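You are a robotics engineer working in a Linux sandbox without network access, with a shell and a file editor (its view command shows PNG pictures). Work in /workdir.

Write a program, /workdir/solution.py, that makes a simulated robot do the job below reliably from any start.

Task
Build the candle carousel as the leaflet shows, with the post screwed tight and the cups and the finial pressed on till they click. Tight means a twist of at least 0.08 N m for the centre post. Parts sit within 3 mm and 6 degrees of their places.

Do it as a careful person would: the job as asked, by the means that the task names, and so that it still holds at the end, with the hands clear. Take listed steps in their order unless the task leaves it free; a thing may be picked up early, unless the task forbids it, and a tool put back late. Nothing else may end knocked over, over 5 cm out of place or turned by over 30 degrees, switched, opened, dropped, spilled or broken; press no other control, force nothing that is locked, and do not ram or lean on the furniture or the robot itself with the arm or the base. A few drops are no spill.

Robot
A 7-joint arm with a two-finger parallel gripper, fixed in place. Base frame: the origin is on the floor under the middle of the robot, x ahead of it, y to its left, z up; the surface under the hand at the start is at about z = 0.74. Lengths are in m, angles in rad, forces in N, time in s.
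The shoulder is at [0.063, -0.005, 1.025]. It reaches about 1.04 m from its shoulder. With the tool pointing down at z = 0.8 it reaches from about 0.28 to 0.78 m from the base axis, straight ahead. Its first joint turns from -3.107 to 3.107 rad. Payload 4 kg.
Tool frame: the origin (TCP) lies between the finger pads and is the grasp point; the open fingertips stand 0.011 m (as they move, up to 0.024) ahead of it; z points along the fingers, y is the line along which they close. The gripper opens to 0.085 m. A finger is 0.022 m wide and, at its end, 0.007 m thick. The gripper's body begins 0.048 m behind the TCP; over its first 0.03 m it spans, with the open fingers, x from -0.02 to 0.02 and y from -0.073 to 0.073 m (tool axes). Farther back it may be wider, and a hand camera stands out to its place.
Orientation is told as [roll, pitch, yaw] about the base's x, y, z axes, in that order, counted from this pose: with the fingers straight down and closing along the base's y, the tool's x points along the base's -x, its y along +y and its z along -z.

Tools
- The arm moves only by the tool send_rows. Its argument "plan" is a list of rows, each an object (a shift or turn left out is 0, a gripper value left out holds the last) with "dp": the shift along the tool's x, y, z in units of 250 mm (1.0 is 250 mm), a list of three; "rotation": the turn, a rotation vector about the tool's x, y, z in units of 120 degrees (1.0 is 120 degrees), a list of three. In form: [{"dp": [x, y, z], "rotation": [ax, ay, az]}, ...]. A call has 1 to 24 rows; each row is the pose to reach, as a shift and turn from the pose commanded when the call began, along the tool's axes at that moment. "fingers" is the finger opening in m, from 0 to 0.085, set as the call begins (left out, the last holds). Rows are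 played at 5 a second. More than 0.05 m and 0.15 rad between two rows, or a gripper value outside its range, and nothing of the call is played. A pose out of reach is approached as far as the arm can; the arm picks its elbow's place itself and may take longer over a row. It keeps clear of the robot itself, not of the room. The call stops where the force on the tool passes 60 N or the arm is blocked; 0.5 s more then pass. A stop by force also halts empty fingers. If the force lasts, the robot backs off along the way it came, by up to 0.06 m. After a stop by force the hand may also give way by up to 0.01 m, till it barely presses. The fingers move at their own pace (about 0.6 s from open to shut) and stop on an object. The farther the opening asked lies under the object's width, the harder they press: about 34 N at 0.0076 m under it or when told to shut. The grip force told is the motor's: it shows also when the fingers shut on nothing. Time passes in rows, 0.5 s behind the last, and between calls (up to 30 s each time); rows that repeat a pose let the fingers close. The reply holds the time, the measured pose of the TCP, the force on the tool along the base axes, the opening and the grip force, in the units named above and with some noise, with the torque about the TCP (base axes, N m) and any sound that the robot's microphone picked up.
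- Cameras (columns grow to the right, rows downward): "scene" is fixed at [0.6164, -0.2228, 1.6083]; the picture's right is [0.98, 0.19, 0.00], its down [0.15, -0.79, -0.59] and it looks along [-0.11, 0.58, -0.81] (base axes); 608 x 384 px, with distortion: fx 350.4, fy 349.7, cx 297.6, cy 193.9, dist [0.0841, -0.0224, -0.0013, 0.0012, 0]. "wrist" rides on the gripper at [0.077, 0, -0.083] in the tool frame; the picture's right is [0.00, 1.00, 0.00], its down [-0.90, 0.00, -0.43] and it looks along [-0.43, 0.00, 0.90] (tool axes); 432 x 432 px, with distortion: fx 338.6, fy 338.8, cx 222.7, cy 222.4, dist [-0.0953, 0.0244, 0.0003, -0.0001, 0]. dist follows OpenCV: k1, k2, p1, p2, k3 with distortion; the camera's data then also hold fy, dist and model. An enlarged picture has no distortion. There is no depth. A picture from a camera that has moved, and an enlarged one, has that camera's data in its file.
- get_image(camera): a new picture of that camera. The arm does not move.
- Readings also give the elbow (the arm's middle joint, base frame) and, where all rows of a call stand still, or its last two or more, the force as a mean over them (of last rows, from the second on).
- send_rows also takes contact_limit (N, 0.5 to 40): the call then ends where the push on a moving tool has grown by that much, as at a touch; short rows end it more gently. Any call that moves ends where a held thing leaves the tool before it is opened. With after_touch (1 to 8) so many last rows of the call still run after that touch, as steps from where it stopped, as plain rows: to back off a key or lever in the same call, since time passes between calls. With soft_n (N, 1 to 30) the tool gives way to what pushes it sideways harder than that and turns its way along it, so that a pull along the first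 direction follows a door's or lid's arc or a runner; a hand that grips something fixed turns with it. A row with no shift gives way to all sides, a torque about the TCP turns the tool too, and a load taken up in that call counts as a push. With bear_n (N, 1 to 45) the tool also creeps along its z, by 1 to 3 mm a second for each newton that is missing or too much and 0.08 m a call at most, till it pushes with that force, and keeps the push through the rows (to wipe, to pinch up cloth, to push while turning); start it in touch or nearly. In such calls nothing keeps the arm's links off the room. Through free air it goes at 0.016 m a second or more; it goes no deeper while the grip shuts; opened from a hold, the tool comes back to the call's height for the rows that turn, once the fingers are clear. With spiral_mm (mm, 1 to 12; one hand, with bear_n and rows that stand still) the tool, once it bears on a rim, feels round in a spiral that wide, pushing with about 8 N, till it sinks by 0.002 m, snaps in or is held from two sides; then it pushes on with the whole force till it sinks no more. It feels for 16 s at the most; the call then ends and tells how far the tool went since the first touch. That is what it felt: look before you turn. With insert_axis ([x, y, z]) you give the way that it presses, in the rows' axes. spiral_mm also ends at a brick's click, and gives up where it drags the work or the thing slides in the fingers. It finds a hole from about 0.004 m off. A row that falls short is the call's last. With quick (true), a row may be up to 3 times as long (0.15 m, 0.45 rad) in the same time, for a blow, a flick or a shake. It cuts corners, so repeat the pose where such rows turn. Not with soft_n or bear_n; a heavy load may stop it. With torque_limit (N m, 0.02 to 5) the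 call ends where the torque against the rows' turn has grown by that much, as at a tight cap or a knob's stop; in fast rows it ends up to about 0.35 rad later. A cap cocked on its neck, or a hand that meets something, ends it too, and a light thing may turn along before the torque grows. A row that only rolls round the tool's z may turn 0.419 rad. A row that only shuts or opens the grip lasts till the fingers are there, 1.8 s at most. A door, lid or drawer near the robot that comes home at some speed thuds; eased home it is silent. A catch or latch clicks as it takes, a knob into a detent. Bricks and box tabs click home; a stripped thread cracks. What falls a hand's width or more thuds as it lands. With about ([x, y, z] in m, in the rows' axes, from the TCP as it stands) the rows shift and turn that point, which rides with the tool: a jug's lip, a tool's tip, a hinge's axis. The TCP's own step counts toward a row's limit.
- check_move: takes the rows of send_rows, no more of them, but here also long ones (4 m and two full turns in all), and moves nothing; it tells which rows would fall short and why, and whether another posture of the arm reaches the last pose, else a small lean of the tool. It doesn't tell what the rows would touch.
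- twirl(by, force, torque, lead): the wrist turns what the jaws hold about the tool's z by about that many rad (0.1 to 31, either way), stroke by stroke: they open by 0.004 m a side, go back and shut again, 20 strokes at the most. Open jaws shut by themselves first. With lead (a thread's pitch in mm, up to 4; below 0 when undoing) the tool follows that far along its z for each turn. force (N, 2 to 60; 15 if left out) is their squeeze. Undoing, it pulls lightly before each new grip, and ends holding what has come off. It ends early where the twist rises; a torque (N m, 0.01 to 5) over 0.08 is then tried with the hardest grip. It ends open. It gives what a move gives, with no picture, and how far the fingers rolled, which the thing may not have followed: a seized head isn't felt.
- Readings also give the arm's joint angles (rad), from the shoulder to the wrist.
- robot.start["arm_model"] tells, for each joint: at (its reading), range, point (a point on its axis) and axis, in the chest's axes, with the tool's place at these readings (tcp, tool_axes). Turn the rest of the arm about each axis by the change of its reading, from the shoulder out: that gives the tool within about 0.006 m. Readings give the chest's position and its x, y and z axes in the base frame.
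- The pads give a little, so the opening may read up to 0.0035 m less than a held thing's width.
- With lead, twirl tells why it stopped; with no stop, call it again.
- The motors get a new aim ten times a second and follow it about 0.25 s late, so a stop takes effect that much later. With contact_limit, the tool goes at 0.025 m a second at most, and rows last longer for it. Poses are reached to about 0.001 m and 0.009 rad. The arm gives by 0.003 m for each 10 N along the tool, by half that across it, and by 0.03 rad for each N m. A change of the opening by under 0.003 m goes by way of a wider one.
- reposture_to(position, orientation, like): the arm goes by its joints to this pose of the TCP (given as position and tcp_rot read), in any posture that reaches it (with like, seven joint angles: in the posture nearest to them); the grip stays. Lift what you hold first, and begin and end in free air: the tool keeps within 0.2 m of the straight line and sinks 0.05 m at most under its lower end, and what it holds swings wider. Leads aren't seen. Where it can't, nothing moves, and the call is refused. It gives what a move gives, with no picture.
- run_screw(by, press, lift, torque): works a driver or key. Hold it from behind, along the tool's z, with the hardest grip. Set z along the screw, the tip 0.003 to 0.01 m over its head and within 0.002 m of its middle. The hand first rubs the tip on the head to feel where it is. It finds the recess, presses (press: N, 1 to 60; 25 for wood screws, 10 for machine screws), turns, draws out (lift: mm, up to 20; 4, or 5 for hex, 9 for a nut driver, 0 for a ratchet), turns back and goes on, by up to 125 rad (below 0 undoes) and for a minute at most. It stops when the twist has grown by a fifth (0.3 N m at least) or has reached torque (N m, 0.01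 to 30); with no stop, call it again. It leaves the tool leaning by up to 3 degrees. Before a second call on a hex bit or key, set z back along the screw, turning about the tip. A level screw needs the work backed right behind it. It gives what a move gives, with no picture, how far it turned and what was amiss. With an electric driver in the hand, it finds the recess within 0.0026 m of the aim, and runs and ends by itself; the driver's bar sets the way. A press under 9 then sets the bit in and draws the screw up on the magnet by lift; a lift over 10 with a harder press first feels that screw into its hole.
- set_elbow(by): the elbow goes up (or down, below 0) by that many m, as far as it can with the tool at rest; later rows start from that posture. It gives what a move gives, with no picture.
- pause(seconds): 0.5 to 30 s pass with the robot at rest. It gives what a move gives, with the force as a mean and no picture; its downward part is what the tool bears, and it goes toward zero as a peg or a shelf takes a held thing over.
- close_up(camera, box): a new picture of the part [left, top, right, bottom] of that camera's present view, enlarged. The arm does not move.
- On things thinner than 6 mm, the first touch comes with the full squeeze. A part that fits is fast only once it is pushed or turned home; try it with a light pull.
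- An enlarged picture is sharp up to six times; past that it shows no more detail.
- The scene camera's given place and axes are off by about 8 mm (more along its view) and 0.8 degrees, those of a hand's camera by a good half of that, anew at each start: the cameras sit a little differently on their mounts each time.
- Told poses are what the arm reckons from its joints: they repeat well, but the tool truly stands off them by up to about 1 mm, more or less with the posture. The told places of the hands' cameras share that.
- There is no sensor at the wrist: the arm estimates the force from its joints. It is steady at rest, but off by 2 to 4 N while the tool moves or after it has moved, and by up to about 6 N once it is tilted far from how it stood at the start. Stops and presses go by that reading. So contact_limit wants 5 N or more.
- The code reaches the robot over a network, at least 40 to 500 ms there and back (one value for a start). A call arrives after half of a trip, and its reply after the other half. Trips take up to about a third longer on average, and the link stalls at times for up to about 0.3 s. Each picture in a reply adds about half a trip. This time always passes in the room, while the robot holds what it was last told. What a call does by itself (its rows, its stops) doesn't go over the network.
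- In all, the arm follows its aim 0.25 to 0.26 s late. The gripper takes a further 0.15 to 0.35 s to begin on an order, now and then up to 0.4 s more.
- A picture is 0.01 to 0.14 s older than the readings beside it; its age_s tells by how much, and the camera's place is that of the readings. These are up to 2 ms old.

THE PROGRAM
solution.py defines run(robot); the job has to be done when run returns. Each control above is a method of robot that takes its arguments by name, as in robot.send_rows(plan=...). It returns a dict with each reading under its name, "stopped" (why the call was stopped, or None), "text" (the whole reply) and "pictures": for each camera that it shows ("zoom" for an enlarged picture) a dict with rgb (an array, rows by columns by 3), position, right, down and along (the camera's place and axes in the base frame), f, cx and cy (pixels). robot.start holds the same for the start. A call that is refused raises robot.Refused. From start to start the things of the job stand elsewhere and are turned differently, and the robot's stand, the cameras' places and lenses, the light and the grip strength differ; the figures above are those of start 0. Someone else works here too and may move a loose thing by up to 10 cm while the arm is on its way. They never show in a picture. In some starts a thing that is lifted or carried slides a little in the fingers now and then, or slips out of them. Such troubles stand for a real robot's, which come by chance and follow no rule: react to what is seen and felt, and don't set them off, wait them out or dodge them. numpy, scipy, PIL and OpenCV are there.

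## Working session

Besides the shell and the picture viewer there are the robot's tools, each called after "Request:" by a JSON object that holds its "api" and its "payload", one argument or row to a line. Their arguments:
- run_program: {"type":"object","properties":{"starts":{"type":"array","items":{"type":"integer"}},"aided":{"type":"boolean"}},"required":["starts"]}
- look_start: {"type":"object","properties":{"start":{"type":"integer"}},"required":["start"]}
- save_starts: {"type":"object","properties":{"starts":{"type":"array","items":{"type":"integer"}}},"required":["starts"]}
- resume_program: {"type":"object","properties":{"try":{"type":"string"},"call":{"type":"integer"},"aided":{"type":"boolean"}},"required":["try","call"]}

Start 0 reads:
clock: 0.0
position: [0.3784, 0.2614, 0.9951]
tcp_rot: [-0.002, 0.001, 0.0]
ft_force: [0.0, 0.0, 0.0]
wrist_torque: [0.0, 0.0, 0.0]
width: 0.0853
grasp_force: 0.0
joint angles: [0.494, 0.311, -0.253, 1.669, 0.084, 1.175, 2.374]
elbow: [0.175, 0.0549, 1.426]
chest position: [-0.0, 0.0, 1.0251]
chest axes: [[1.0, -0.0002, 0.0], [0.0002, 1.0, 0.0], [0.0, 0.0, 1.0]]
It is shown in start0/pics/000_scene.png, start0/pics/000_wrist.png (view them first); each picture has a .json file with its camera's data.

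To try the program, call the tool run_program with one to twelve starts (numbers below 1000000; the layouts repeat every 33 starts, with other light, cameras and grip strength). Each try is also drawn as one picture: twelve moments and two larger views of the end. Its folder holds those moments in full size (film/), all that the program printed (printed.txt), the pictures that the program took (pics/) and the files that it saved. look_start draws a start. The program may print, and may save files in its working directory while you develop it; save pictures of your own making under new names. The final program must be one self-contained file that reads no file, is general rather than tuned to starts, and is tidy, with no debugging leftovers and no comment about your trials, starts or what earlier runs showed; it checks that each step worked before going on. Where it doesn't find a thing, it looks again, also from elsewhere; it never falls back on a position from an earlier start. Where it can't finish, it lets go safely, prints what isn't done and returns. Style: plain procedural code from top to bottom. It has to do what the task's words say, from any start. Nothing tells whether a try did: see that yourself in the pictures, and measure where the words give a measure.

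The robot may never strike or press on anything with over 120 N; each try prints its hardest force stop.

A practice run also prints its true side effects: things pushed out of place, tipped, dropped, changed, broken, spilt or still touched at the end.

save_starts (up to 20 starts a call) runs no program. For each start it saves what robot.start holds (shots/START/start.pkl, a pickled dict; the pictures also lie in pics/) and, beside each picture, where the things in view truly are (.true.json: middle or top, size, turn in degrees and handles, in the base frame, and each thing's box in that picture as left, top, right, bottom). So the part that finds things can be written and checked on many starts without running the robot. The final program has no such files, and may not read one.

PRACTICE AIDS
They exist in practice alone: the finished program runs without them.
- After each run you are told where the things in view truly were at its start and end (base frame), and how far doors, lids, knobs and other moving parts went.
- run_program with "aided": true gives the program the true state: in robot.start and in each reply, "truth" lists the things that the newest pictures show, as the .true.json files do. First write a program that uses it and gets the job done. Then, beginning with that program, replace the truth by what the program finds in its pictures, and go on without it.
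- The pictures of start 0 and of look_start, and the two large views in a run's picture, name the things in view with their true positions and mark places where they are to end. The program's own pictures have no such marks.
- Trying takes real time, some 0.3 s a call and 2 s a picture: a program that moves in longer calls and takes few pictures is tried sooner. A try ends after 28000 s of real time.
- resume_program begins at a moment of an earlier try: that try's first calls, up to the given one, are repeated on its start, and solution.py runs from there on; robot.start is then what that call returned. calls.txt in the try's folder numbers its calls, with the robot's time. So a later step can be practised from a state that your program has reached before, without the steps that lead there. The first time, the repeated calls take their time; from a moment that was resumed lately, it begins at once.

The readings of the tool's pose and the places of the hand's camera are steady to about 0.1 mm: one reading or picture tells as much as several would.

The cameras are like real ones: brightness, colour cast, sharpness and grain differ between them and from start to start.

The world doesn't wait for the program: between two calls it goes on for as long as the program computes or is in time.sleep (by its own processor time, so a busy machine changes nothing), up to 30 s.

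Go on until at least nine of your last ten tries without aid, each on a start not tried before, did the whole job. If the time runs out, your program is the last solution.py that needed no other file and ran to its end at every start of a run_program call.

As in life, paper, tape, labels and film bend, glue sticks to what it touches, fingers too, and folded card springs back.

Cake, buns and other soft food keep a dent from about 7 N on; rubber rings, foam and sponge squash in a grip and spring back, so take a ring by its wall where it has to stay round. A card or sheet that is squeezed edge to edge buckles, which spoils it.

```bash
cd /workdir; ls -laR . | head -50; cat start0/pics/*.json
```

```text
.:
total 16
drwxr-xr-x  4 agent agent 4096 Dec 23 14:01 .
drwxr-xr-x 22 root  root  4096 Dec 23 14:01 ..
drwxr-xr-x  2 agent agent 4096 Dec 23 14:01 pics
drwxr-xr-x  3 agent agent 4096 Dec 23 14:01 start0

./pics:
total 8
drwxr-xr-x 2 agent agent 4096 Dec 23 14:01 .
drwxr-xr-x 4 agent agent 4096 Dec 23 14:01 ..

./start0:
total 12
drwxr-xr-x 3 agent agent 4096 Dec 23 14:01 .
drwxr-xr-x 4 agent agent 4096 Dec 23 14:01 ..
drwxr-xr-x 2 agent agent 4096 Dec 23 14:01 pics

./start0/pics:
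total 592
drwxr-xr-x 2 agent agent   4096 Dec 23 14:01 .
drwxr-xr-x 3 agent agent   4096 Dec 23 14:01 ..
-rw-r--r-- 1 agent agent    277 Jan  1  1970 000_scene.json
-rw-r--r-- 1 agent agent 350602 Jan  1  1970 000_scene.png
-rw-r--r-- 1 agent agent    271 Jan  1  1970 000_wrist.json
-rw-r--r-- 1 agent agent 235874 Jan  1  1970 000_wrist.png
{"position": [0.6164, -0.2228, 1.6083], "right": [0.9826, 0.1857, 0.0], "down": [0.1496, -0.7913, -0.5928], "along": [-0.1101, 0.5825, -0.8053], "f": 350.4, "cx": 297.6, "cy": 193.9, "fy": 349.7, "dist": [0.0841, -0.0224, -0.0013, 0.0012, 0], "model": "radial", "age_s": 0.107}{"position": [0.301, 0.2615, 1.078], "right": [0.0002, 1.0, -0.0027], "down": [0.9035, 0.0011, 0.4287], "along": [0.4287, -0.0025, -0.9035], "f": 338.6, "cx": 222.7, "cy": 222.4, "fy": 338.8, "dist": [-0.0953, 0.0244, 0.0003, -0.0001, 0], "model": "radial", "age_s": 0.1}
```

View /workdir/start0/pics/000_scene.png

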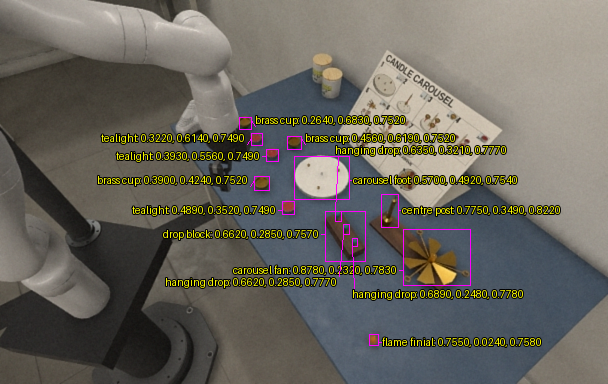

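View /workdir/start0/pics/000_wrist.png

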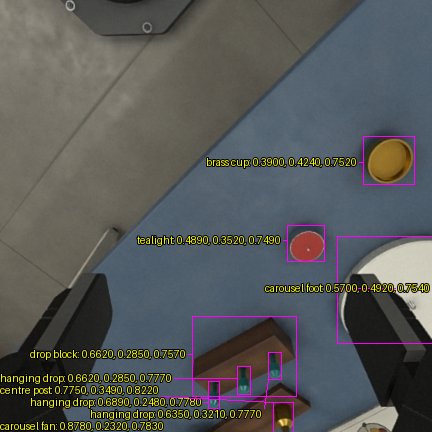

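```bash
cd /workdir; nproc; free -g; python3 -c "import cv2, scipy, numpy, sys; print(cv2.__version__, scipy.__version__, numpy.__version__, sys.version)"; pip list 2>/dev/null | head -50
cat > solution.py <<'E'
import numpy as np
def run(robot):
    print({k:v for k,v in robot.start.items() if k!='pictures'})
    for box in ([335,45,505,215],[370,45,450,125],[340,80,420,160],[410,85,500,175],[380,120,470,210],[370,185,480,295],[310,195,380,265],[285,140,360,215],[355,320,395,360],[230,110,310,190]):
        r=robot.close_up(camera='scene',box=box)
        print(r['text'])
        print({k:v for k,v in r['pictures']['zoom'].items() if k!='rgb'}, r['pictures']['zoom']['rgb'].shape)
E
```

```text
2
               total        used        free      shared  buff/cache   available
Mem:               3           0           3           0           0           3
Swap:              0           0           0
4.12.0 1.16.1 2.3.5 3.13.15 (main, Aug  5 2026, 12:25:43) [GCC 15.3.0]
```

Request:
{"api": "run_program", "payload": {
  "starts": [0],
  "aided": true
}}

```text
start 0: the program ran to its end; ended at 1 s after 10 calls; force stops 0; side effects: none; picture: runs/001_start0/film.png
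truly, at the start (base frame, m): carousel foot middle [0.57, 0.492, 0.754], turned -63.0 degrees; tealight middle [0.322, 0.614, 0.749], turned 114.0 degrees; tealight middle [0.489, 0.352, 0.749], turned -98.0 degrees; tealight middle [0.393, 0.556, 0.749], turned 129.0 degrees; carousel fan middle [0.878, 0.232, 0.783], turned -43.0 degrees; hanging drop middle [0.635, 0.321, 0.777], turned -53.0 degrees; hanging drop middle [0.662, 0.285, 0.777], turned -53.0 degrees; hanging drop middle [0.689, 0.248, 0.778], turned -53.0 degrees; brass cup middle [0.39, 0.424, 0.752], turned -91.0 degrees; brass cup middle [0.264, 0.683, 0.752], turned -169.0 degrees; brass cup middle [0.456, 0.619, 0.752], turned -69.0 degrees; centre post middle [0.775, 0.349, 0.822], turned -43.0 degrees; flame finial middle [0.755, 0.024, 0.758], turned 153.0 degrees; drop block middle [0.662, 0.285, 0.757], turned -53.0 degrees
truly, at the end (base frame, m): carousel foot middle [0.57, 0.492, 0.754], turned -63.0 degrees; tealight middle [0.322, 0.614, 0.749], turned 114.0 degrees; tealight middle [0.489, 0.352, 0.749], turned -98.0 degrees; tealight middle [0.393, 0.556, 0.749], turned 129.0 degrees; carousel fan middle [0.878, 0.232, 0.783], turned -43.0 degrees; hanging drop middle [0.635, 0.321, 0.777], turned -53.0 degrees; hanging drop middle [0.662, 0.285, 0.777], turned -53.0 degrees; hanging drop middle [0.689, 0.248, 0.778], turned -53.0 degrees; brass cup middle [0.39, 0.424, 0.752], turned -91.0 degrees; brass cup middle [0.264, 0.683, 0.752], turned -169.0 degrees; brass cup middle [0.456, 0.619, 0.752], turned -69.0 degrees; centre post middle [0.775, 0.349, 0.822], turned -43.0 degrees; flame finial middle [0.755, 0.024, 0.758], turned 153.0 degrees; drop block middle [0.662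, 0.285, 0.757], turned -53.0 degrees
6, -0.7913, -0.5928]), 'along': array([-0.1101,  0.5825, -0.8053]), 'f': 1709.6, 'cx': -233.9, 'cy': 714.1, 'age_s': 0.087} (384, 608, 3)
4.84 times; it has an f, cx and cy of its own
{'position': array([ 0.6164, -0.2228,  1.6083]), 'right': array([0.9826, 0.1857, 0.    ]), 'down': array([ 0.1496, -0.7913, -0.5928]), 'along': array([-0.1101,  0.5825, -0.8053]), 'f': 1695.9, 'cx': -90.3, 'cy': 546.3, 'age_s': 0.106} (384, 608, 3)
4.32 times; it has an f, cx and cy of its own
{'position': array([ 0.6164, -0.2228,  1.6083]), 'right': array([0.9826, 0.1857, 0.    ]), 'down': array([ 0.1496, -0.7913, -0.5928]), 'along': array([-0.1101,  0.5825, -0.8053]), 'f': 1514.2, 'cx': -360.7, 'cy': 463.1, 'age_s': 0.092} (384, 608, 3)
4.29 times; it has an f, cx and cy of its own
{'position': array([ 0.6164, -0.2228,  1.6083]), 'right': array([0.9826, 0.1857, 0.    ]), 'down': array([ 0.1496, -0.7913, -0.5928]), 'along': array([-0.1101,  0.5825, -0.8053]), 'f': 1504.9, 'cx': -234.3, 'cy': 314.7, 'age_s': 0.078} (384, 608, 3)
3.51 times; it has an f, cx and cy of its own
{'position': array([ 0.6164, -0.2228,  1.6083]), 'right': array([0.9826, 0.1857, 0.    ]), 'down': array([ 0.1496, -0.7913, -0.5928]), 'along': array([-0.1101,  0.5825, -0.8053]), 'f': 1231.6, 'cx': -135.6, 'cy': 31.1, 'age_s': 0.088} (384, 608, 3)
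5.49 times; it has an f, cx and cy of its own
{'position': array([ 0.6164, -0.2228,  1.6083]), 'right': array([0.9826, 0.1857, 0.    ]), 'down': array([ 0.1496, -0.7913, -0.5928]), 'along': array([-0.1101,  0.5825, -0.8053]), 'f': 1922.9, 'cx': 45.1, 'cy': -6.2, 'age_s': 0.108} (384, 608, 3)
5.12 times; it has an f, cx and cy of its own
{'position': array([ 0.6164, -0.2228,  1.6083]), 'right': array([0.9826, 0.1857, 0.    ]), 'down': array([ 0.1496, -0.7913, -0.5928]), 'along': array([-0.1101,  0.5825, -0.8053]), 'f': 1794.6, 'cx': 176.9, 'cy': 275.8, 'age_s': 0.094} (384, 608, 3)
9.82 times; it has an f, cx and cy of its own
{'position': array([ 0.6164, -0.2228,  1.6083]), 'right': array([0.9826, 0.1857, 0.    ]), 'down': array([ 0.1496, -0.7913, -0.5928]), 'along': array([-0.1101,  0.5825, -0.8053]), 'f': 3440.1, 'cx': -442.7, 'cy': -1222.2, 'age_s': 0.103} (384, 608, 3)
4.82 times; it has an f, cx and cy of its own
{'position': array([ 0.6164, -0.2228,  1.6083]), 'right': array([0.9826, 0.1857, 0.    ]), 'down': array([ 0.1496, -0.7913, -0.5928]), 'along': array([-0.1101,  0.5825, -0.8053]), 'f': 1687.5, 'cx': 436.5, 'cy': 402.6, 'age_s': 0.08} (384, 608, 3)
```

Request:
{"api": "save_starts", "payload": {
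  "starts": [0,1,2,3,4,5,6,7,8,9,10,11,12,13,14,15,16,17,18,19]
}}

```text
shots/0: start.pkl, pics/000_scene.true.json, pics/000_wrist.true.json
shots/1: start.pkl, pics/000_scene.true.json, pics/000_wrist.true.json
shots/2: start.pkl, pics/000_scene.true.json, pics/000_wrist.true.json
shots/3: start.pkl, pics/000_scene.true.json, pics/000_wrist.true.json
shots/4: start.pkl, pics/000_scene.true.json, pics/000_wrist.true.json
shots/5: start.pkl, pics/000_scene.true.json, pics/000_wrist.true.json
shots/6: start.pkl, pics/000_scene.true.json, pics/000_wrist.true.json
shots/7: start.pkl, pics/000_scene.true.json, pics/000_wrist.true.json
shots/8: start.pkl, pics/000_scene.true.json, pics/000_wrist.true.json
shots/9: start.pkl, pics/000_scene.true.json, pics/000_wrist.true.json
shots/10: start.pkl, pics/000_scene.true.json, pics/000_wrist.true.json
shots/11: start.pkl, pics/000_scene.true.json, pics/000_wrist.true.json
shots/12: start.pkl, pics/000_scene.true.json, pics/000_wrist.true.json
shots/13: start.pkl, pics/000_scene.true.json, pics/000_wrist.true.json
shots/14: start.pkl, pics/000_scene.true.json, pics/000_wrist.true.json
shots/15: start.pkl, pics/000_scene.true.json, pics/000_wrist.true.json
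shots/16: start.pkl, pics/000_scene.true.json, pics/000_wrist.true.json
shots/17: start.pkl, pics/000_scene.true.json, pics/000_wrist.true.json
shots/18: start.pkl, pics/000_scene.true.json, pics/000_wrist.true.json
shots/19: start.pkl, pics/000_scene.true.json, pics/000_wrist.true.json
```

```bash
cd /workdir; ls -R runs/001_start0; head -c 6000 runs/001_start0/printed.txt; echo; cat shots/0/pics/000_scene.true.json; cat runs/001_start0/calls.txt
```

```text
runs/001_start0:
calls.txt
film
film.png
pics
printed.txt
solution.py

runs/001_start0/film:
00_0s.png
01_0s.png
02_0s.png
03_0s.png
04_0s.png
05_0s.png
06_1s.png
07_1s.png
08_1s.png
09_1s.png
10_1s.png
11_1s.png

runs/001_start0/pics:
000_scene.json
000_scene.png
000_wrist.json
000_wrist.png
001_zoom.json
001_zoom.png
002_zoom.json
002_zoom.png
003_zoom.json
003_zoom.png
004_zoom.json
004_zoom.png
005_zoom.json
005_zoom.png
006_zoom.json
006_zoom.png
007_zoom.json
007_zoom.png
008_zoom.json
008_zoom.png
009_zoom.json
009_zoom.png
010_zoom.json
010_zoom.png
{'stopped': None, 'text': 'clock: 0.0\nposition: [0.3784, 0.2614, 0.9951]\ntcp_rot: [-0.002, 0.001, 0.0]\nft_force: [0.0, 0.0, 0.0]\nwrist_torque: [0.0, 0.0, 0.0]\nwidth: 0.0853\ngrasp_force: 0.0\njoint angles: [0.494, 0.311, -0.253, 1.669, 0.084, 1.175, 2.374]\nelbow: [0.175, 0.0549, 1.426]\nchest position: [-0.0, 0.0, 1.0251]\nchest axes: [[1.0, -0.0002, 0.0], [0.0002, 1.0, 0.0], [0.0, 0.0, 1.0]]', 'clock': 0.0, 'position': [0.3784, 0.2614, 0.9951], 'tcp_rot': [-0.002, 0.001, 0.0], 'ft_force': [0.0, 0.0, 0.0], 'wrist_torque': [0.0, 0.0, 0.0], 'width': 0.0853, 'grasp_force': 0.0, 'joint angles': [0.494, 0.311, -0.253, 1.669, 0.084, 1.175, 2.374], 'elbow': [0.175, 0.0549, 1.426], 'chest position': [-0.0, 0.0, 1.0251], 'chest axes': [[1.0, -0.0002, 0.0], [0.0002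, 1.0, 0.0], [0.0, 0.0, 1.0]], 'truth': [{'name': 'carousel foot', 'centre': [0.57, 0.492, 0.754], 'size': [0.172, 0.172, 0.028], 'yaw': -63.0, 'tilt': 0, 'foot_top_z': [0.74, 0.768]}, {'name': 'tealight', 'centre': [0.322, 0.614, 0.749], 'size': [0.038, 0.038, 0.018], 'yaw': 114.0, 'tilt': 0, 'foot_top_z': [0.74, 0.758]}, {'name': 'tealight', 'centre': [0.489, 0.352, 0.749], 'size': [0.038, 0.038, 0.018], 'yaw': -98.0, 'tilt': 0, 'foot_top_z': [0.74, 0.758]}, {'name': 'tealight', 'centre': [0.393, 0.556, 0.749], 'size': [0.038, 0.038, 0.018], 'yaw': 129.0, 'tilt': 0, 'foot_top_z': [0.74, 0.758]}, {'name': 'carousel fan', 'centre': [0.878, 0.232, 0.783], 'size': [0.164, 0.158, 0.044], 'yaw': -43.0, 'tilt': 0, 'foot_top_z': [0.761, 0.805]}, {'name': 'hanging drop', 'centre': [0.635, 0.321, 0.777], 'size': [0.014, 0.014, 0.063], 'yaw': -53.0, 'tilt': 0, 'foot_top_z': [0.746, 0.809]}, {'name': 'hanging drop', 'centre': [0.662, 0.285, 0.777], 'size': [0.014, 0.014, 0.063], 'yaw': -53.0, 'tilt': 0, 'foot_top_z': [0.746, 0.809]}, {'name': 'hanging drop', 'centre': [0.689, 0.248, 0.778], 'size': [0.014, 0.014, 0.063], 'yaw': -53.0, 'tilt': 2, 'foot_top_z': [0.746, 0.809]}, {'name': 'brass cup', 'centre': [0.39, 0.424, 0.752], 'size': [0.045, 0.045, 0.024], 'yaw': -91.0, 'tilt': 0, 'foot_top_z': [0.74, 0.764]}, {'name': 'brass cup', 'centre': [0.264, 0.683, 0.752], 'size': [0.045, 0.045, 0.024], 'yaw': -169.0, 'tilt': 0, 'foot_top_z': [0.74, 0.764]}, {'name': 'brass cup', 'centre': [0.456, 0.619, 0.752], 'size': [0.045, 0.045, 0.024], 'yaw': -69.0, 'tilt': 0, 'foot_top_z': [0.74, 0.764]}, {'name': 'centre post', 'centre': [0.775, 0.349, 0.822], 'size': [0.026, 0.026, 0.14], 'yaw': -43.0, 'tilt': 0, 'foot_top_z': [0.752, 0.892]}, {'name': 'flame finial', 'centre': [0.755, 0.024,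 0.758], 'size': [0.02, 0.02, 0.036], 'yaw': 153.0, 'tilt': 0, 'foot_top_z': [0.74, 0.776]}, {'name': 'drop block', 'centre': [0.662, 0.285, 0.757], 'size': [0.13, 0.05, 0.034], 'yaw': -53.0, 'tilt': 0, 'foot_top_z': [0.74, 0.774]}], 'arm_model': {'at': [0.49445, 0.31102, -0.25272, 1.66766, 0.0829, 1.17513, 2.3733], 'range': [[-3.05433, 3.05433], [-2.19911, 2.19911], [-3.05433, 3.05433], [0.03491, 2.53073], [-3.05433, 3.05433], [-2.04204, 2.04204], [-3.05433, 3.05433]], 'point': [[0.06, 0.0, -0.1284], [0.0625, -0.0047, 0.0], [0.1222, 0.0202, 0.2003], [0.1746, 0.0555, 0.4011], [0.3086, 0.1937, 0.3209], [0.3788, 0.2617, 0.2799], [0.3784, 0.2616, 0.1124]], 'axis': [[0.0, 0.0, 1.0], [-0.4746, 0.8802, 0.0], [-0.2694, -0.1452, -0.952], [-0.6691, 0.7392, 0.0765], [-0.6633, -0.6405, 0.387], [-0.6946, 0.7194, 0.0001], [0.0013, 0.0011, 1.0]], 'slides': [False, False, False, False, False, False, False], 'tcp': [0.3782, 0.2614, -0.0296], 'tool_axes': [[-1.0, 0.0005, 0.0013], [0.0005, 1.0, -0.0011], [-0.0013, -0.0011, -1.0]]}}
2.29 times; it has an f, cx and cy of its own
{'position': array([ 0.6164, -0.2228,  1.6083]), 'right': array([0.9826, 0.1857, 0.    ]), 'down': array([ 0.1496, -0.7913, -0.5928]), 'along': array([-0.1101,  0.5825, -0.8053]), 'f': 801.5, 'cx': 31.0, 'cy': 335.7, 'age_s': 0.11} (384, 608, 3)
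4.88 times; it has an f, cx and cy of its own
{'position': array([ 0.6164, -0.2228,  1.6083]), 'right': array([0.9826, 0.1857, 0.    ]), 'down': array([ 0.1496, -0.7913, -0.5928]), 'along': array([-0.1101,  0.5825, -0.8053]), 'f': 1709.6, 'cx': -233.9, 'cy': 714.1, 'age_s': 0.087} (384, 608, 3)
4.84 times; it has an f, cx and cy of its own
{'position': array([ 0.6164, -0.2228,  1.6083]), 'right': array([0.9826, 0.1857, 0.    ]), 'down': array([ 0.1496, -0.7913, -0.5928]), 'along': array([-0.1101,  0.5825, -0.8053]), 'f': 1695.9, 'cx': -90.3, 'cy': 546.3, 'age_s': 0.106} (384, 608, 3)
4.32 times; it has an f, cx and cy of its own
{'position': array([ 0.6164, -0.2228,  1.6083]), 'right': array([0.9826, 0.1857, 0.    ]), 'down': array([ 0.1496, -0.7913, -0.5928]), 'along': array([-0.1101,  0.5825, -0.8053]), 'f': 1514.2, 'cx': -360.7, 'cy': 463.1, 'age_s': 0.092} (384, 608, 3)
4.29 times; it has an f, cx and cy of its own
{'position': array([ 0.6164, -0.2228,  1.6083]), 'right': array([0.9826, 0.1857, 0.    ]), 'down': array([ 0.1496, -0.7913, -0.5928]), 'along': array([-0.1101,  0.5825, -0.8053]), 'f': 1504.9, 'cx': -234.3, 'cy': 314.7, 'age_s': 0.078} (384, 608, 3)
3.51 times; it has an f, cx and cy of its own
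{'position': array([ 0.6164, -0.2228,  1.6083]), 'right': array([0.9826, 0.1857, 0.    ]), 'down': array([ 0.1496, -0.7913, -0.5928]), 'along': array([-0.1101,  0.5825, -0.8053]), 'f': 1231.6, 'cx': -135.6, 'cy': 31.1, 'age_s': 0.088} (384, 608, 3)
5.49 times; it has an f, cx and cy of its own
{'position': array([ 0.6164, -0.2228,  1.6083]), 'right': array([0.9826, 0.1857, 0.    ]), 'down': array([ 0.1496, -0.7913, -0.5928]), 'along': array([-0.1101,  0.5825, -0.8053]), 'f': 1922.9, 'cx': 45.1, 'cy': -6.2, 'age_s': 0.108} (384, 608, 3)
5.12 times; it has an f, cx and cy of its own
{'position': array([ 0.6164, -0.2228,  1.6083]), 'right': array([0.9826, 0.1857, 0.    ]), 'down': array([ 0.1496, -0.7913, -0.5928]), 'along': array([-0.1101,  0.5825, -0.8053]), 'f': 1794.6, 'cx': 176.9, 'cy': 275.8, 'age_s': 0.094} (384, 608, 3)
9.82 times; it has an f, cx and cy of its
{"time_s": 0.0, "things": [{"name": "carousel foot", "centre": [0.57, 0.492, 0.754], "size": [0.172, 0.172, 0.028], "yaw": -63.0, "tilt": 0, "foot_top_z": [0.74, 0.768], "box": [294, 156, 349, 199]}, {"name": "tealight", "centre": [0.322, 0.614, 0.749], "size": [0.038, 0.038, 0.018], "yaw": 114.0, "tilt": 0, "foot_top_z": [0.74, 0.758], "box": [251, 133, 262, 145]}, {"name": "tealight", "centre": [0.489, 0.352, 0.749], "size": [0.038, 0.038, 0.018], "yaw": -98.0, "tilt": 0, "foot_top_z": [0.74, 0.758], "box": [282, 201, 294, 214]}, {"name": "tealight", "centre": [0.393, 0.556, 0.749], "size": [0.038, 0.038, 0.018], "yaw": 129.0, "tilt": 0, "foot_top_z": [0.74, 0.758], "box": [266, 149, 278, 161]}, {"name": "carousel fan", "centre": [0.878, 0.232, 0.783], "size": [0.164, 0.158, 0.044], "yaw": -43.0, "tilt": 0, "foot_top_z": [0.761, 0.805], "box": [403, 229, 470, 285]}, {"name": "hanging drop", "centre": [0.635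, 0.321, 0.777], "size": [0.014, 0.014, 0.063], "yaw": -53.0, "tilt": 0, "foot_top_z": [0.746, 0.809], "box": [335, 211, 341, 221]}, {"name": "hanging drop", "centre": [0.662, 0.285, 0.777], "size": [0.014, 0.014, 0.063], "yaw": -53.0, "tilt": 0, "foot_top_z": [0.746, 0.809], "box": [343, 224, 349, 234]}, {"name": "hanging drop", "centre": [0.689, 0.248, 0.778], "size": [0.014, 0.014, 0.063], "yaw": -53.0, "tilt": 2, "foot_top_z": [0.746, 0.809], "box": [352, 238, 357, 246]}, {"name": "brass cup", "centre": [0.39, 0.424, 0.752], "size": [0.045, 0.045, 0.024], "yaw": -91.0, "tilt": 0, "foot_top_z": [0.74, 0.764], "box": [254, 176, 269, 190]}, {"name": "brass cup", "centre": [0.264, 0.683, 0.752], "size": [0.045, 0.045, 0.024], "yaw": -169.0, "tilt": 0, "foot_top_z": [0.74, 0.764], "box": [239, 117, 251, 129]}, {"name": "brass cup", "centre": [0.456, 0.619, 0.752], "size": [0.045, 0.045, 0.024], "yaw": -69.0, "tilt": 0, "foot_top_z": [0.74, 0.764], "box": [287, 136, 301, 149]}, {"name": "centre post", "centre": [0.775, 0.349, 0.822], "size": [0.026, 0.026, 0.14], "yaw": -43.0, "tilt": 0, "foot_top_z": [0.752, 0.892], "box": [381, 194, 398, 227]}, {"name": "flame finial", "centre": [0.755, 0.024, 0.758], "size": [0.02, 0.02, 0.036], "yaw": 153.0, "tilt": 0, "foot_top_z": [0.74, 0.776], "box": [369, 334, 378, 345]}, {"name": "drop block", "centre": [0.662, 0.285, 0.757], "size": [0.13, 0.05, 0.034], "yaw": -53.0, "tilt": 0, "foot_top_z": [0.74, 0.774], "box": [325, 211, 365, 261]}]}1 0.1 s close_up
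2 0.2 s close_up
3 0.3 s close_up
4 0.4 s close_up
5 0.5 s close_up
6 0.7 s close_up
7 0.8 s close_up
8 0.9 s close_up
9 1.0 s close_up
10 1.1 s close_up
```

View /workdir/runs/001_start0/film.png

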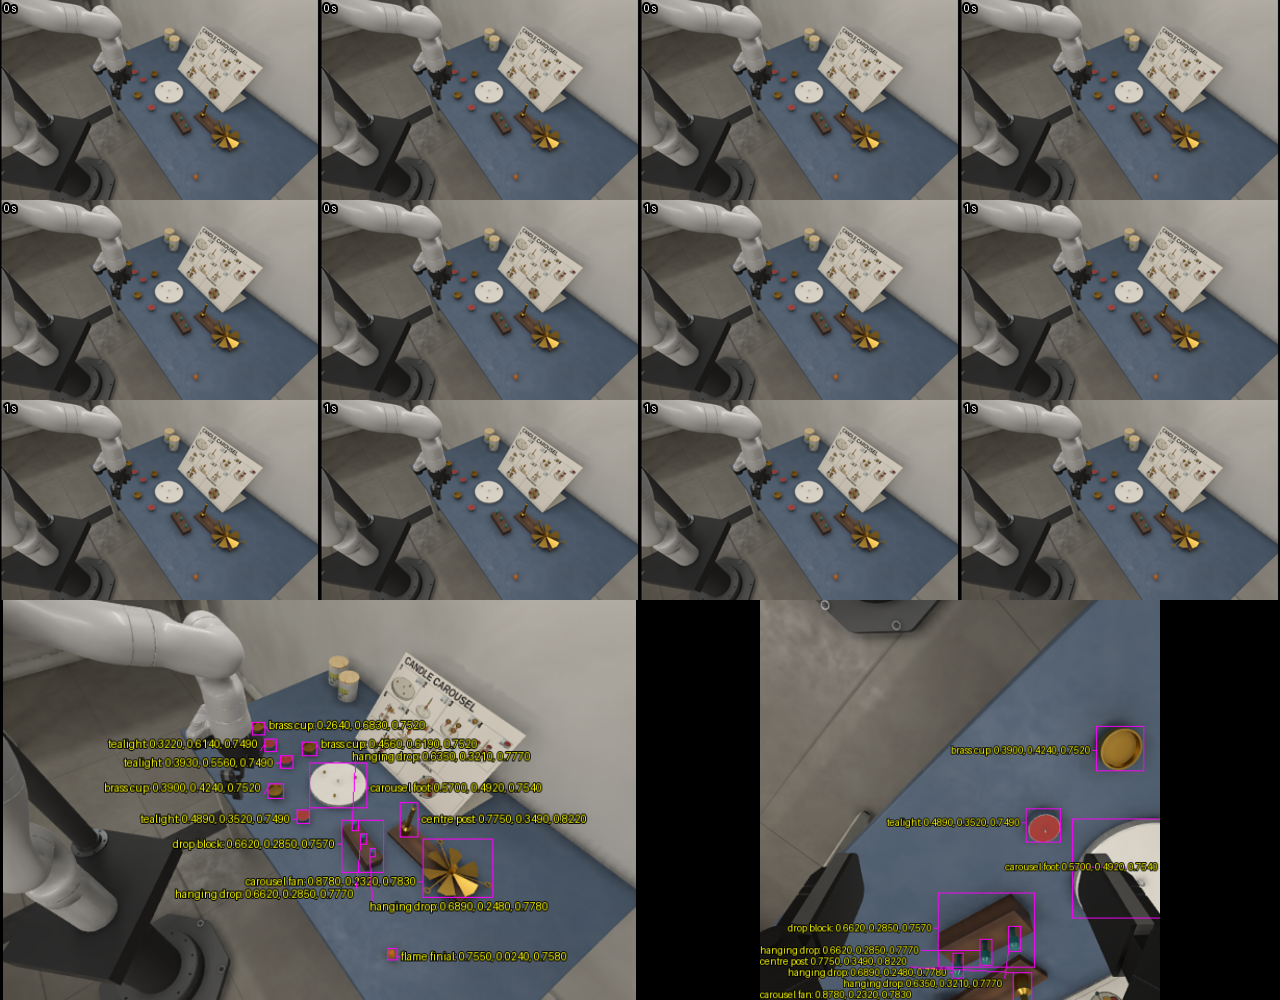

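```bash
cd /workdir; mkdir -p dev tmp; cat > dev/mont.py <<'E'
import sys, cv2, numpy as np
def mont(files,out,cols=2,scale=1.0,label=True):
    ims=[]
    for f in files:
        im=cv2.imread(f) if isinstance(f,str) else f
        if scale!=1: im=cv2.resize(im,None,fx=scale,fy=scale,interpolation=cv2.INTER_CUBIC if scale>1 else cv2.INTER_AREA)
        if label and isinstance(f,str): cv2.putText(im,f.split('/')[-1][:-4],(3,12),cv2.FONT_HERSHEY_SIMPLEX,0.4,(0,255,255),1)
        ims.append(im)
    h=max(i.shape[0] for i in ims); w=max(i.shape[1] for i in ims)
    rows=(len(ims)+cols-1)//cols
    M=np.zeros((rows*h,cols*w,3),np.uint8)
    for k,i in enumerate(ims):
        M[(k//cols)*h:(k//cols)*h+i.shape[0],(k%cols)*w:(k%cols)*w+i.shape[1]]=i
    cv2.imwrite(out,M)
if __name__=='__main__':
    mont(sys.argv[4:],sys.argv[1],int(sys.argv[2]),float(sys.argv[3]))
E
python3 dev/mont.py tmp/a.png 2 1.3 runs/001_start0/pics/00[2-5]_zoom.png; python3 dev/mont.py tmp/b.png 2 1.0 runs/001_start0/pics/00[16-9]_zoom.png runs/001_start0/pics/010_zoom.png
```

```text
(no output)
```

View /workdir/tmp/a.png

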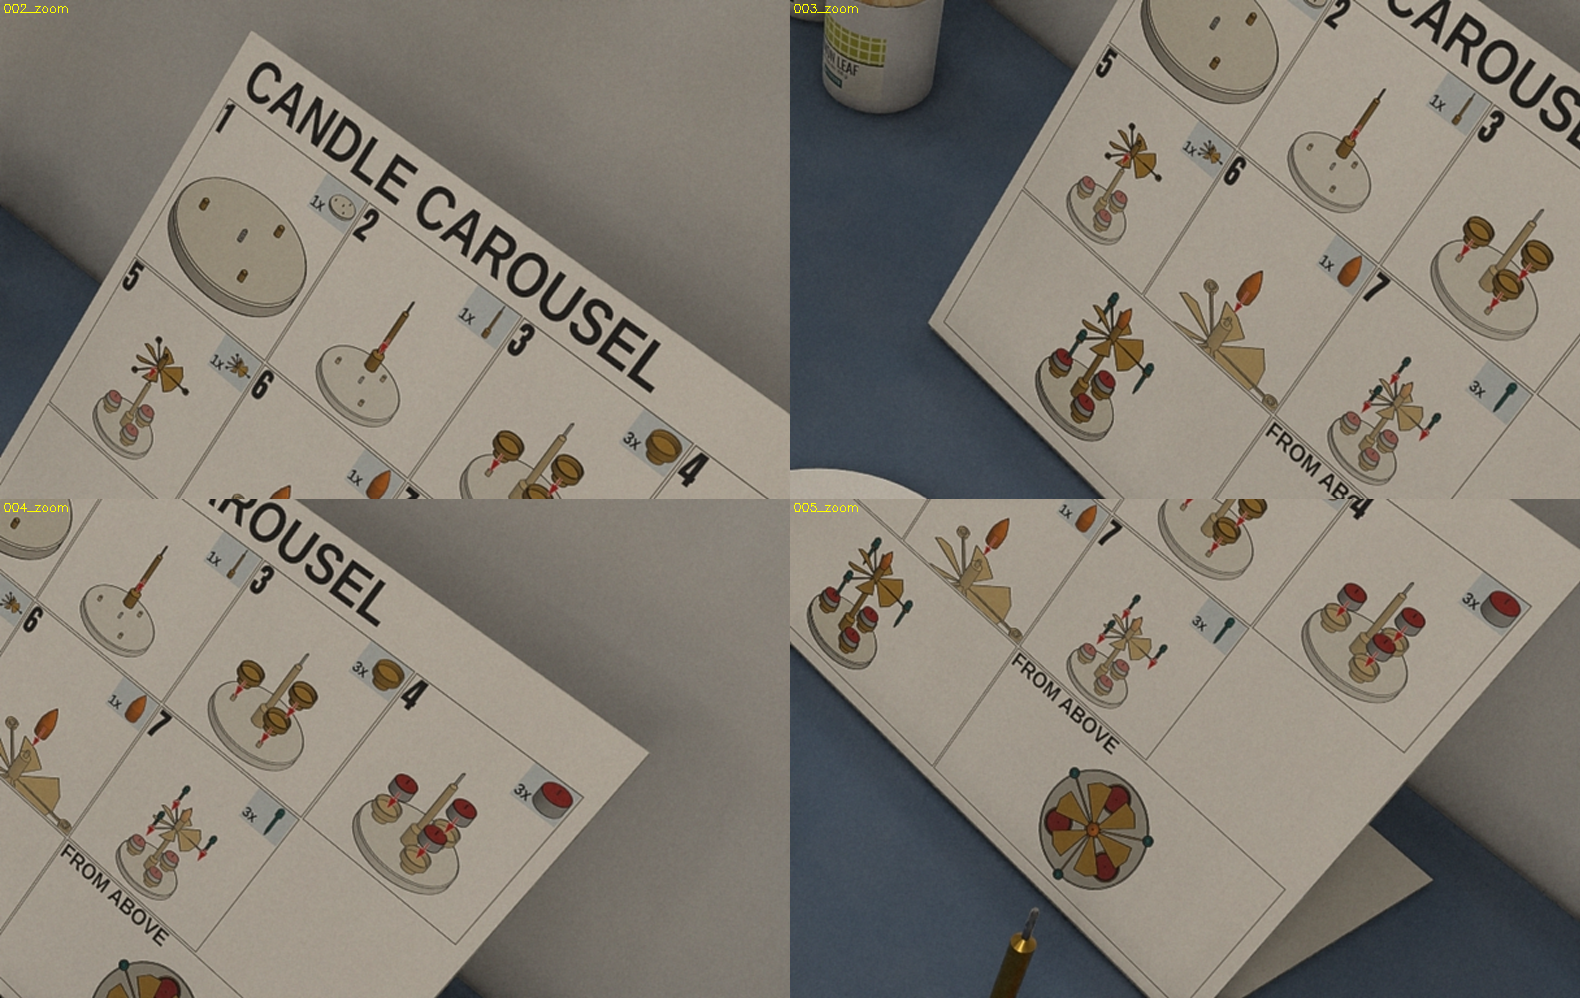

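View /workdir/tmp/b.png

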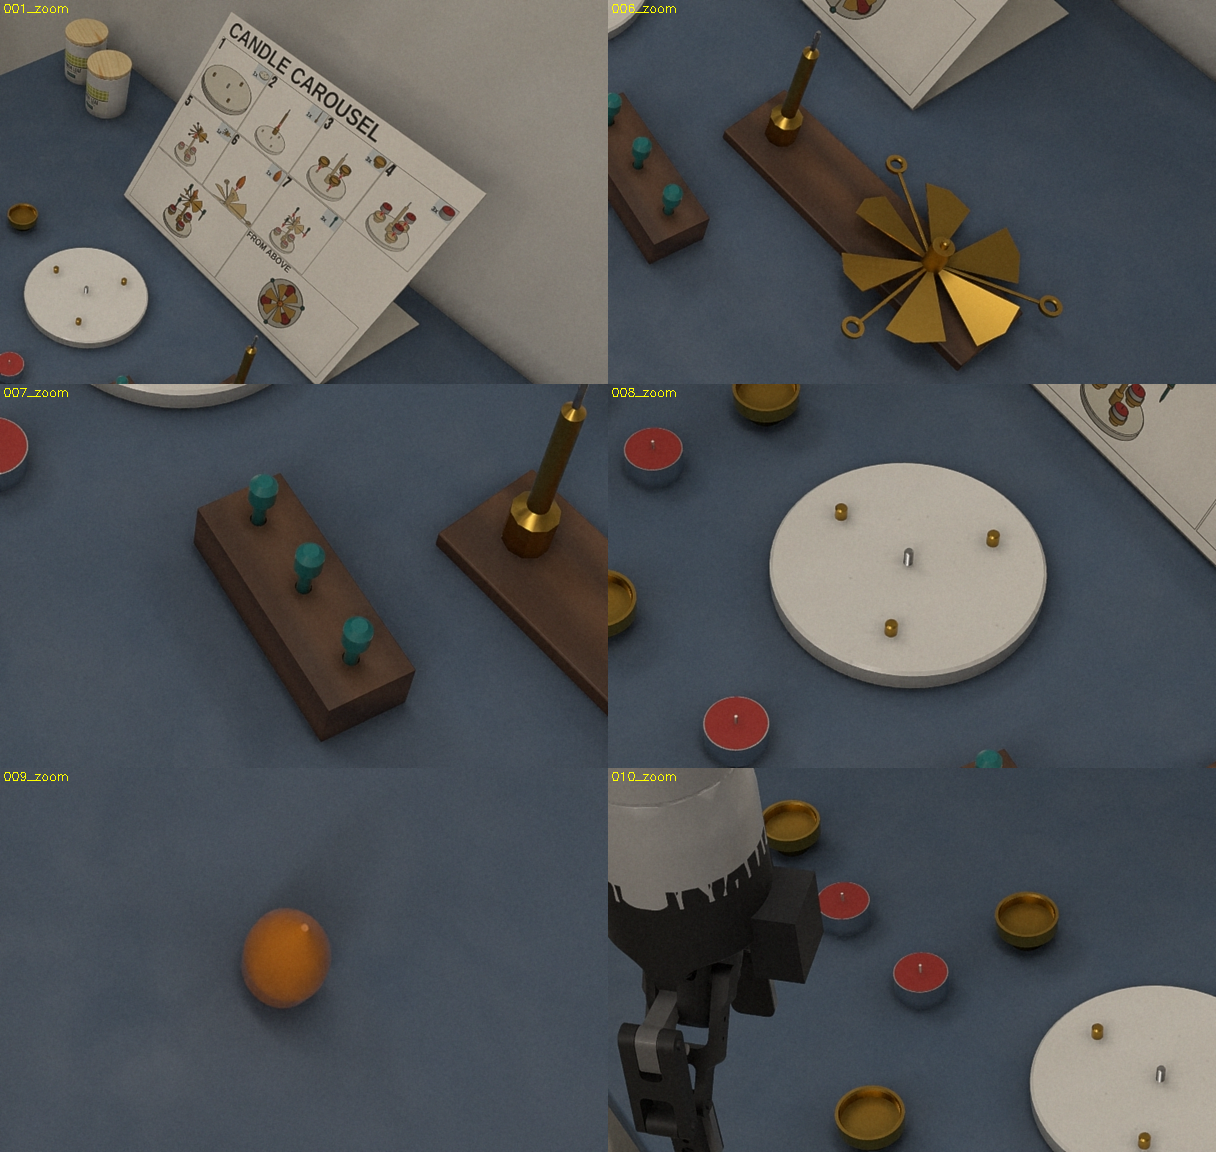

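```bash
cd /workdir; ls shots/1 shots/1/pics; cat > dev/show.py <<'E'
import pickle, json, cv2, sys, numpy as np
sys.path.insert(0,'dev')
from mont import mont
ims=[]
for s in range(20):
    d=pickle.load(open(f'shots/{s}/start.pkl','rb'))
    im=d['pictures']['scene']['rgb'][:,:,::-1].copy()
    cv2.putText(im,str(s),(5,25),0,0.9,(0,255,255),2)
    ims.append(im)
    t=json.load(open(f'shots/{s}/pics/000_scene.true.json'))['things']
    print(s,d['position'],d['tcp_rot'],d['chest position'],np.round(d['pictures']['scene']['position'],2), d['pictures']['scene']['f'],d['pictures']['wrist']['f'],len(t))
    seen=set()
    print('    ',[(x['name'].split()[-1],x['size'][0],x['foot_top_z']) for x in t if not (x['name'] in seen or seen.add(x['name']))])
mont(ims[:9],'tmp/a.png',3,0.9); mont(ims[9:],'tmp/b.png',3,0.9)
print({k:v for k,v in d['pictures']['wrist'].items() if k!='rgb'})
E
python3 dev/show.py
```

```text
shots/1:
pics
start.pkl

shots/1/pics:
000_scene.json
000_scene.png
000_scene.true.json
000_wrist.json
000_wrist.png
000_wrist.true.json
0 [0.3784, 0.2614, 0.9951] [-0.002, 0.001, 0.0] [-0.0, 0.0, 1.0251] [ 0.62 -0.22  1.61] 350.4 338.6 14
     [('foot', 0.172, [0.74, 0.768]), ('tealight', 0.038, [0.74, 0.758]), ('fan', 0.164, [0.761, 0.805]), ('drop', 0.014, [0.746, 0.809]), ('cup', 0.045, [0.74, 0.764]), ('post', 0.026, [0.752, 0.892]), ('finial', 0.02, [0.74, 0.776]), ('block', 0.13, [0.74, 0.774])]
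1 [0.179, 0.424, 0.9982] [0.0, -0.003, -0.002] [0.0, -0.0001, 1.0247] [0.3  0.24 1.8 ] 431.3 338.6 13
     [('foot', 0.172, [0.74, 0.768]), ('tealight', 0.038, [0.74, 0.758]), ('fan', 0.164, [0.761, 0.805]), ('drop', 0.014, [0.746, 0.809]), ('cup', 0.045, [0.74, 0.764]), ('post', 0.026, [0.752, 0.892]), ('finial', 0.02, [0.74, 0.776])]
2 [0.463, -0.0919, 1.0756] [0.0, 0.0, 0.0] [0.0001, 0.0001, 1.0249] [-0.08 -0.56  1.47] 508.0 338.6 16
     [('foot', 0.172, [0.74, 0.768]), ('tealight', 0.038, [0.74, 0.758]), ('fan', 0.164, [0.761, 0.805]), ('drop', 0.014, [0.746, 0.809]), ('cup', 0.045, [0.74, 0.764]), ('post', 0.026, [0.752, 0.892]), ('finial', 0.02, [0.74, 0.776]), ('block', 0.13, [0.74, 0.774]), ('leaflet', 0.42, [0.74, 1.005]), ('board', 0.25, [0.74, 0.781])]
3 [0.5298, -0.1107, 1.0124] [0.0, 0.0, -0.002] [-0.0, -0.0002, 1.0249] [0.23 0.23 1.8 ] 301.1 338.6 15
     [('foot', 0.172, [0.74, 0.768]), ('tealight', 0.038, [0.74, 0.758]), ('fan', 0.164, [0.761, 0.805]), ('drop', 0.014, [0.746, 0.809]), ('cup', 0.045, [0.74, 0.764]), ('post', 0.026, [0.752, 0.892]), ('finial', 0.02, [0.74, 0.776]), ('block', 0.13, [0.74, 0.774]), ('board', 0.25, [0.74, 0.781])]
4 [0.3571, 0.2895, 1.0419] [0.0, 0.0, 0.0] [0.0001, -0.0, 1.0247] [0.54 0.05 1.78] 339.8 338.6 13
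     [('foot', 0.172, [0.74, 0.768]), ('tealight', 0.038, [0.74, 0.758]), ('fan', 0.164, [0.761, 0.805]), ('drop', 0.014, [0.746, 0.809]), ('cup', 0.045, [0.74, 0.764]), ('post', 0.026, [0.752, 0.892]), ('finial', 0.02, [0.74, 0.776]), ('block', 0.13, [0.74, 0.774])]
5 [0.4293, 0.121, 0.9813] [0.002, -0.002, 0.0] [0.0001, -0.0001, 1.0249] [0.25 0.24 1.81] 348.4 338.6 15
     [('foot', 0.172, [0.74, 0.768]), ('tealight', 0.038, [0.74, 0.758]), ('fan', 0.164, [0.761, 0.805]), ('drop', 0.014, [0.746, 0.809]), ('cup', 0.045, [0.74, 0.764]), ('post', 0.026, [0.752, 0.892]), ('finial', 0.02, [0.74, 0.776]), ('block', 0.13, [0.74, 0.774]), ('board', 0.25, [0.74, 0.781])]
6 [0.4474, 0.108, 1.0897] [0.003, 0.0, 0.0] [0.0, -0.0001, 1.0248] [ 0.24 -0.29  1.84] 424.5 338.6 15
     [('foot', 0.172, [0.74, 0.768]), ('tealight', 0.038, [0.74, 0.758]), ('fan', 0.164, [0.761, 0.805]), ('drop', 0.014, [0.746, 0.809]), ('cup', 0.045, [0.74, 0.764]), ('post', 0.026, [0.752, 0.892]), ('finial', 0.02, [0.74, 0.776]), ('block', 0.13, [0.74, 0.774]), ('leaflet', 0.42, [0.74, 1.005])]
7 [0.5062, -0.1982, 0.9949] [0.0, -0.002, -0.002] [-0.0, 0.0001, 1.0247] [0.06 0.15 1.83] 508.0 338.6 14
     [('foot', 0.172, [0.74, 0.768]), ('tealight', 0.038, [0.74, 0.758]), ('fan', 0.164, [0.761, 0.805]), ('drop', 0.014, [0.746, 0.809]), ('cup', 0.045, [0.74, 0.764]), ('post', 0.026, [0.752, 0.892]), ('finial', 0.02, [0.74, 0.776]), ('block', 0.13, [0.74, 0.774])]
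8 [0.4339, -0.1517, 1.0562] [0.0, 0.002, -0.002] [0.0, -0.0001, 1.0249] [ 0.08 -0.04  2.2 ] 508.0 338.6 15
     [('foot', 0.172, [0.74, 0.768]), ('tealight', 0.038, [0.74, 0.758]), ('fan', 0.164, [0.761, 0.805]), ('drop', 0.014, [0.746, 0.809]), ('cup', 0.045, [0.74, 0.764]), ('post', 0.026, [0.752, 0.892]), ('finial', 0.02, [0.74, 0.776]), ('block', 0.13, [0.74, 0.774]), ('board', 0.25, [0.74, 0.781])]
9 [0.1023, 0.448, 1.0298] [0.002, -0.002, 0.0] [-0.0001, -0.0001, 1.0248] [0.24 0.18 1.82] 424.6 338.6 13
     [('foot', 0.172, [0.74, 0.768]), ('tealight', 0.038, [0.74, 0.758]), ('fan', 0.164, [0.761, 0.805]), ('drop', 0.014, [0.746, 0.809]), ('cup', 0.045, [0.74, 0.764]), ('post', 0.026, [0.752, 0.892]), ('finial', 0.02, [0.74, 0.776])]
10 [0.3896, -0.2322, 1.0] [0.0, 0.0, 0.0] [0.0001, -0.0001, 1.0247] [0.27 0.06 1.8 ] 446.1 338.6 15
     [('foot', 0.172, [0.74, 0.768]), ('tealight', 0.038, [0.74, 0.758]), ('fan', 0.164, [0.761, 0.805]), ('drop', 0.014, [0.746, 0.809]), ('cup', 0.045, [0.74, 0.764]), ('post', 0.026, [0.752, 0.892]), ('finial', 0.02, [0.74, 0.776]), ('block', 0.13, [0.74, 0.774]), ('board', 0.25, [0.74, 0.781])]
11 [0.1828, 0.4489, 0.9831] [0.002, 0.0, 0.0] [-0.0001, 0.0, 1.0246] [0.34 0.01 1.81] 480.0 338.6 13
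     [('foot', 0.172, [0.74, 0.768]), ('tealight', 0.038, [0.74, 0.758]), ('fan', 0.164, [0.761, 0.805]), ('drop', 0.014, [0.746, 0.809]), ('cup', 0.045, [0.74, 0.764]), ('post', 0.026, [0.752, 0.892]), ('finial', 0.02, [0.74, 0.776])]
12 [0.4122, 0.1772, 1.022] [0.0, 0.0, 0.0] [-0.0001, -0.0001, 1.0248] [ 0.12 -0.1   2.08] 508.0 338.6 14
     [('foot', 0.172, [0.74, 0.768]), ('tealight', 0.038, [0.74, 0.758]), ('fan', 0.164, [0.761, 0.805]), ('drop', 0.014, [0.746, 0.809]), ('cup', 0.045, [0.74, 0.764]), ('post', 0.026, [0.752, 0.892]), ('block', 0.13, [0.74, 0.774]), ('board', 0.25, [0.74, 0.781])]
13 [0.524, 0.1445, 0.9891] [0.0, 0.0, 0.0] [-0.0002, -0.0001, 1.0247] [ 0.29 -0.21  1.79] 309.2 338.6 16
     [('foot', 0.172, [0.74, 0.768]), ('tealight', 0.038, [0.74, 0.758]), ('fan', 0.164, [0.761, 0.805]), ('drop', 0.014, [0.746, 0.809]), ('cup', 0.045, [0.74, 0.764]), ('post', 0.026, [0.752, 0.892]), ('finial', 0.02, [0.74, 0.776]), ('leaflet', 0.42, [0.74, 1.005]), ('lid', 0.074, [0.81, 0.827]), ('candle', 0.072, [0.74, 0.819])]
14 [0.4487, 0.0995, 1.0882] [0.0, 0.0, 0.0] [0.0, -0.0, 1.0246] [0.18 0.18 1.74] 412.7 338.6 15
     [('foot', 0.172, [0.74, 0.768]), ('tealight', 0.038, [0.74, 0.758]), ('fan', 0.164, [0.761, 0.805]), ('drop', 0.014, [0.746, 0.809]), ('cup', 0.045, [0.74, 0.764]), ('post', 0.026, [0.752, 0.892]), ('finial', 0.02, [0.74, 0.776]), ('block', 0.13, [0.74, 0.774]), ('board', 0.25, [0.74, 0.781])]
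15 [0.3233, 0.3268, 0.9874] [0.0, 0.0, 0.0] [0.0, -0.0002, 1.0248] [0.25 0.26 1.83] 460.3 338.6 15
     [('foot', 0.172, [0.74, 0.768]), ('tealight', 0.038, [0.74, 0.758]), ('fan', 0.164, [0.761, 0.805]), ('drop', 0.014, [0.746, 0.809]), ('cup', 0.045, [0.74, 0.764]), ('post', 0.026, [0.752, 0.892]), ('finial', 0.02, [0.74, 0.776]), ('block', 0.13, [0.74, 0.774]), ('board', 0.25, [0.74, 0.781])]
16 [0.1784, 0.4237, 1.0415] [0.0, 0.0, 0.0] [0.0, 0.0001, 1.0246] [0.26 0.16 1.81] 463.7 338.6 13
     [('foot', 0.172, [0.74, 0.768]), ('tealight', 0.038, [0.74, 0.758]), ('fan', 0.164, [0.761, 0.805]), ('drop', 0.014, [0.746, 0.809]), ('cup', 0.045, [0.74, 0.764]), ('post', 0.026, [0.752, 0.892]), ('finial', 0.02, [0.74, 0.776])]
17 [0.4349, 0.0234, 1.0805] [0.0, 0.0, 0.0] [0.0001, 0.0001, 1.0249] [0.33 0.19 1.8 ] 411.6 338.6 14
     [('foot', 0.172, [0.74, 0.768]), ('tealight', 0.038, [0.74, 0.758]), ('fan', 0.164, [0.761, 0.805]), ('drop', 0.014, [0.746, 0.809]), ('cup', 0.045, [0.74, 0.764]), ('post', 0.026, [0.752, 0.892]), ('finial', 0.02, [0.74, 0.776]), ('block', 0.13, [0.74, 0.774])]
18 [0.5097, 0.0902, 1.0569] [0.0, 0.0, 0.0] [0.0, 0.0001, 1.0247] [0.15 0.18 1.8 ] 508.0 338.6 15
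     [('foot', 0.172, [0.74, 0.768]), ('tealight', 0.038, [0.74, 0.758]), ('fan', 0.164, [0.761, 0.805]), ('drop', 0.014, [0.746, 0.809]), ('cup', 0.045, [0.74, 0.764]), ('post', 0.026, [0.752, 0.892]), ('finial', 0.02, [0.74, 0.776]), ('block', 0.13, [0.74, 0.774]), ('board', 0.25, [0.74, 0.781])]
19 [0.338, 0.3119, 1.0785] [0.0, 0.0, 0.0] [0.0, -0.0001, 1.0248] [0.46 0.08 1.86] 381.0 338.6 13
     [('foot', 0.172, [0.74, 0.768]), ('tealight', 0.038, [0.74, 0.758]), ('fan', 0.164, [0.761, 0.805]), ('drop', 0.014, [0.746, 0.809]), ('cup', 0.045, [0.74, 0.764]), ('post', 0.026, [0.752, 0.892]), ('finial', 0.02, [0.74, 0.776])]
{'position': array([0.2607, 0.3122, 1.1611]), 'right': array([9.0e-04, 1.0e+00, 1.3e-03]), 'down': array([ 0.9019, -0.0013,  0.4319]), 'along': array([ 4.319e-01,  8.000e-04, -9.019e-01]), 'f': 338.6, 'cx': 222.7, 'cy': 222.4, 'fy': 338.8, 'dist': array([-0.0953,  0.0244,  0.0003, -0.0001,  0.    ]), 'model': 'radial', 'age_s': 0.046}
```

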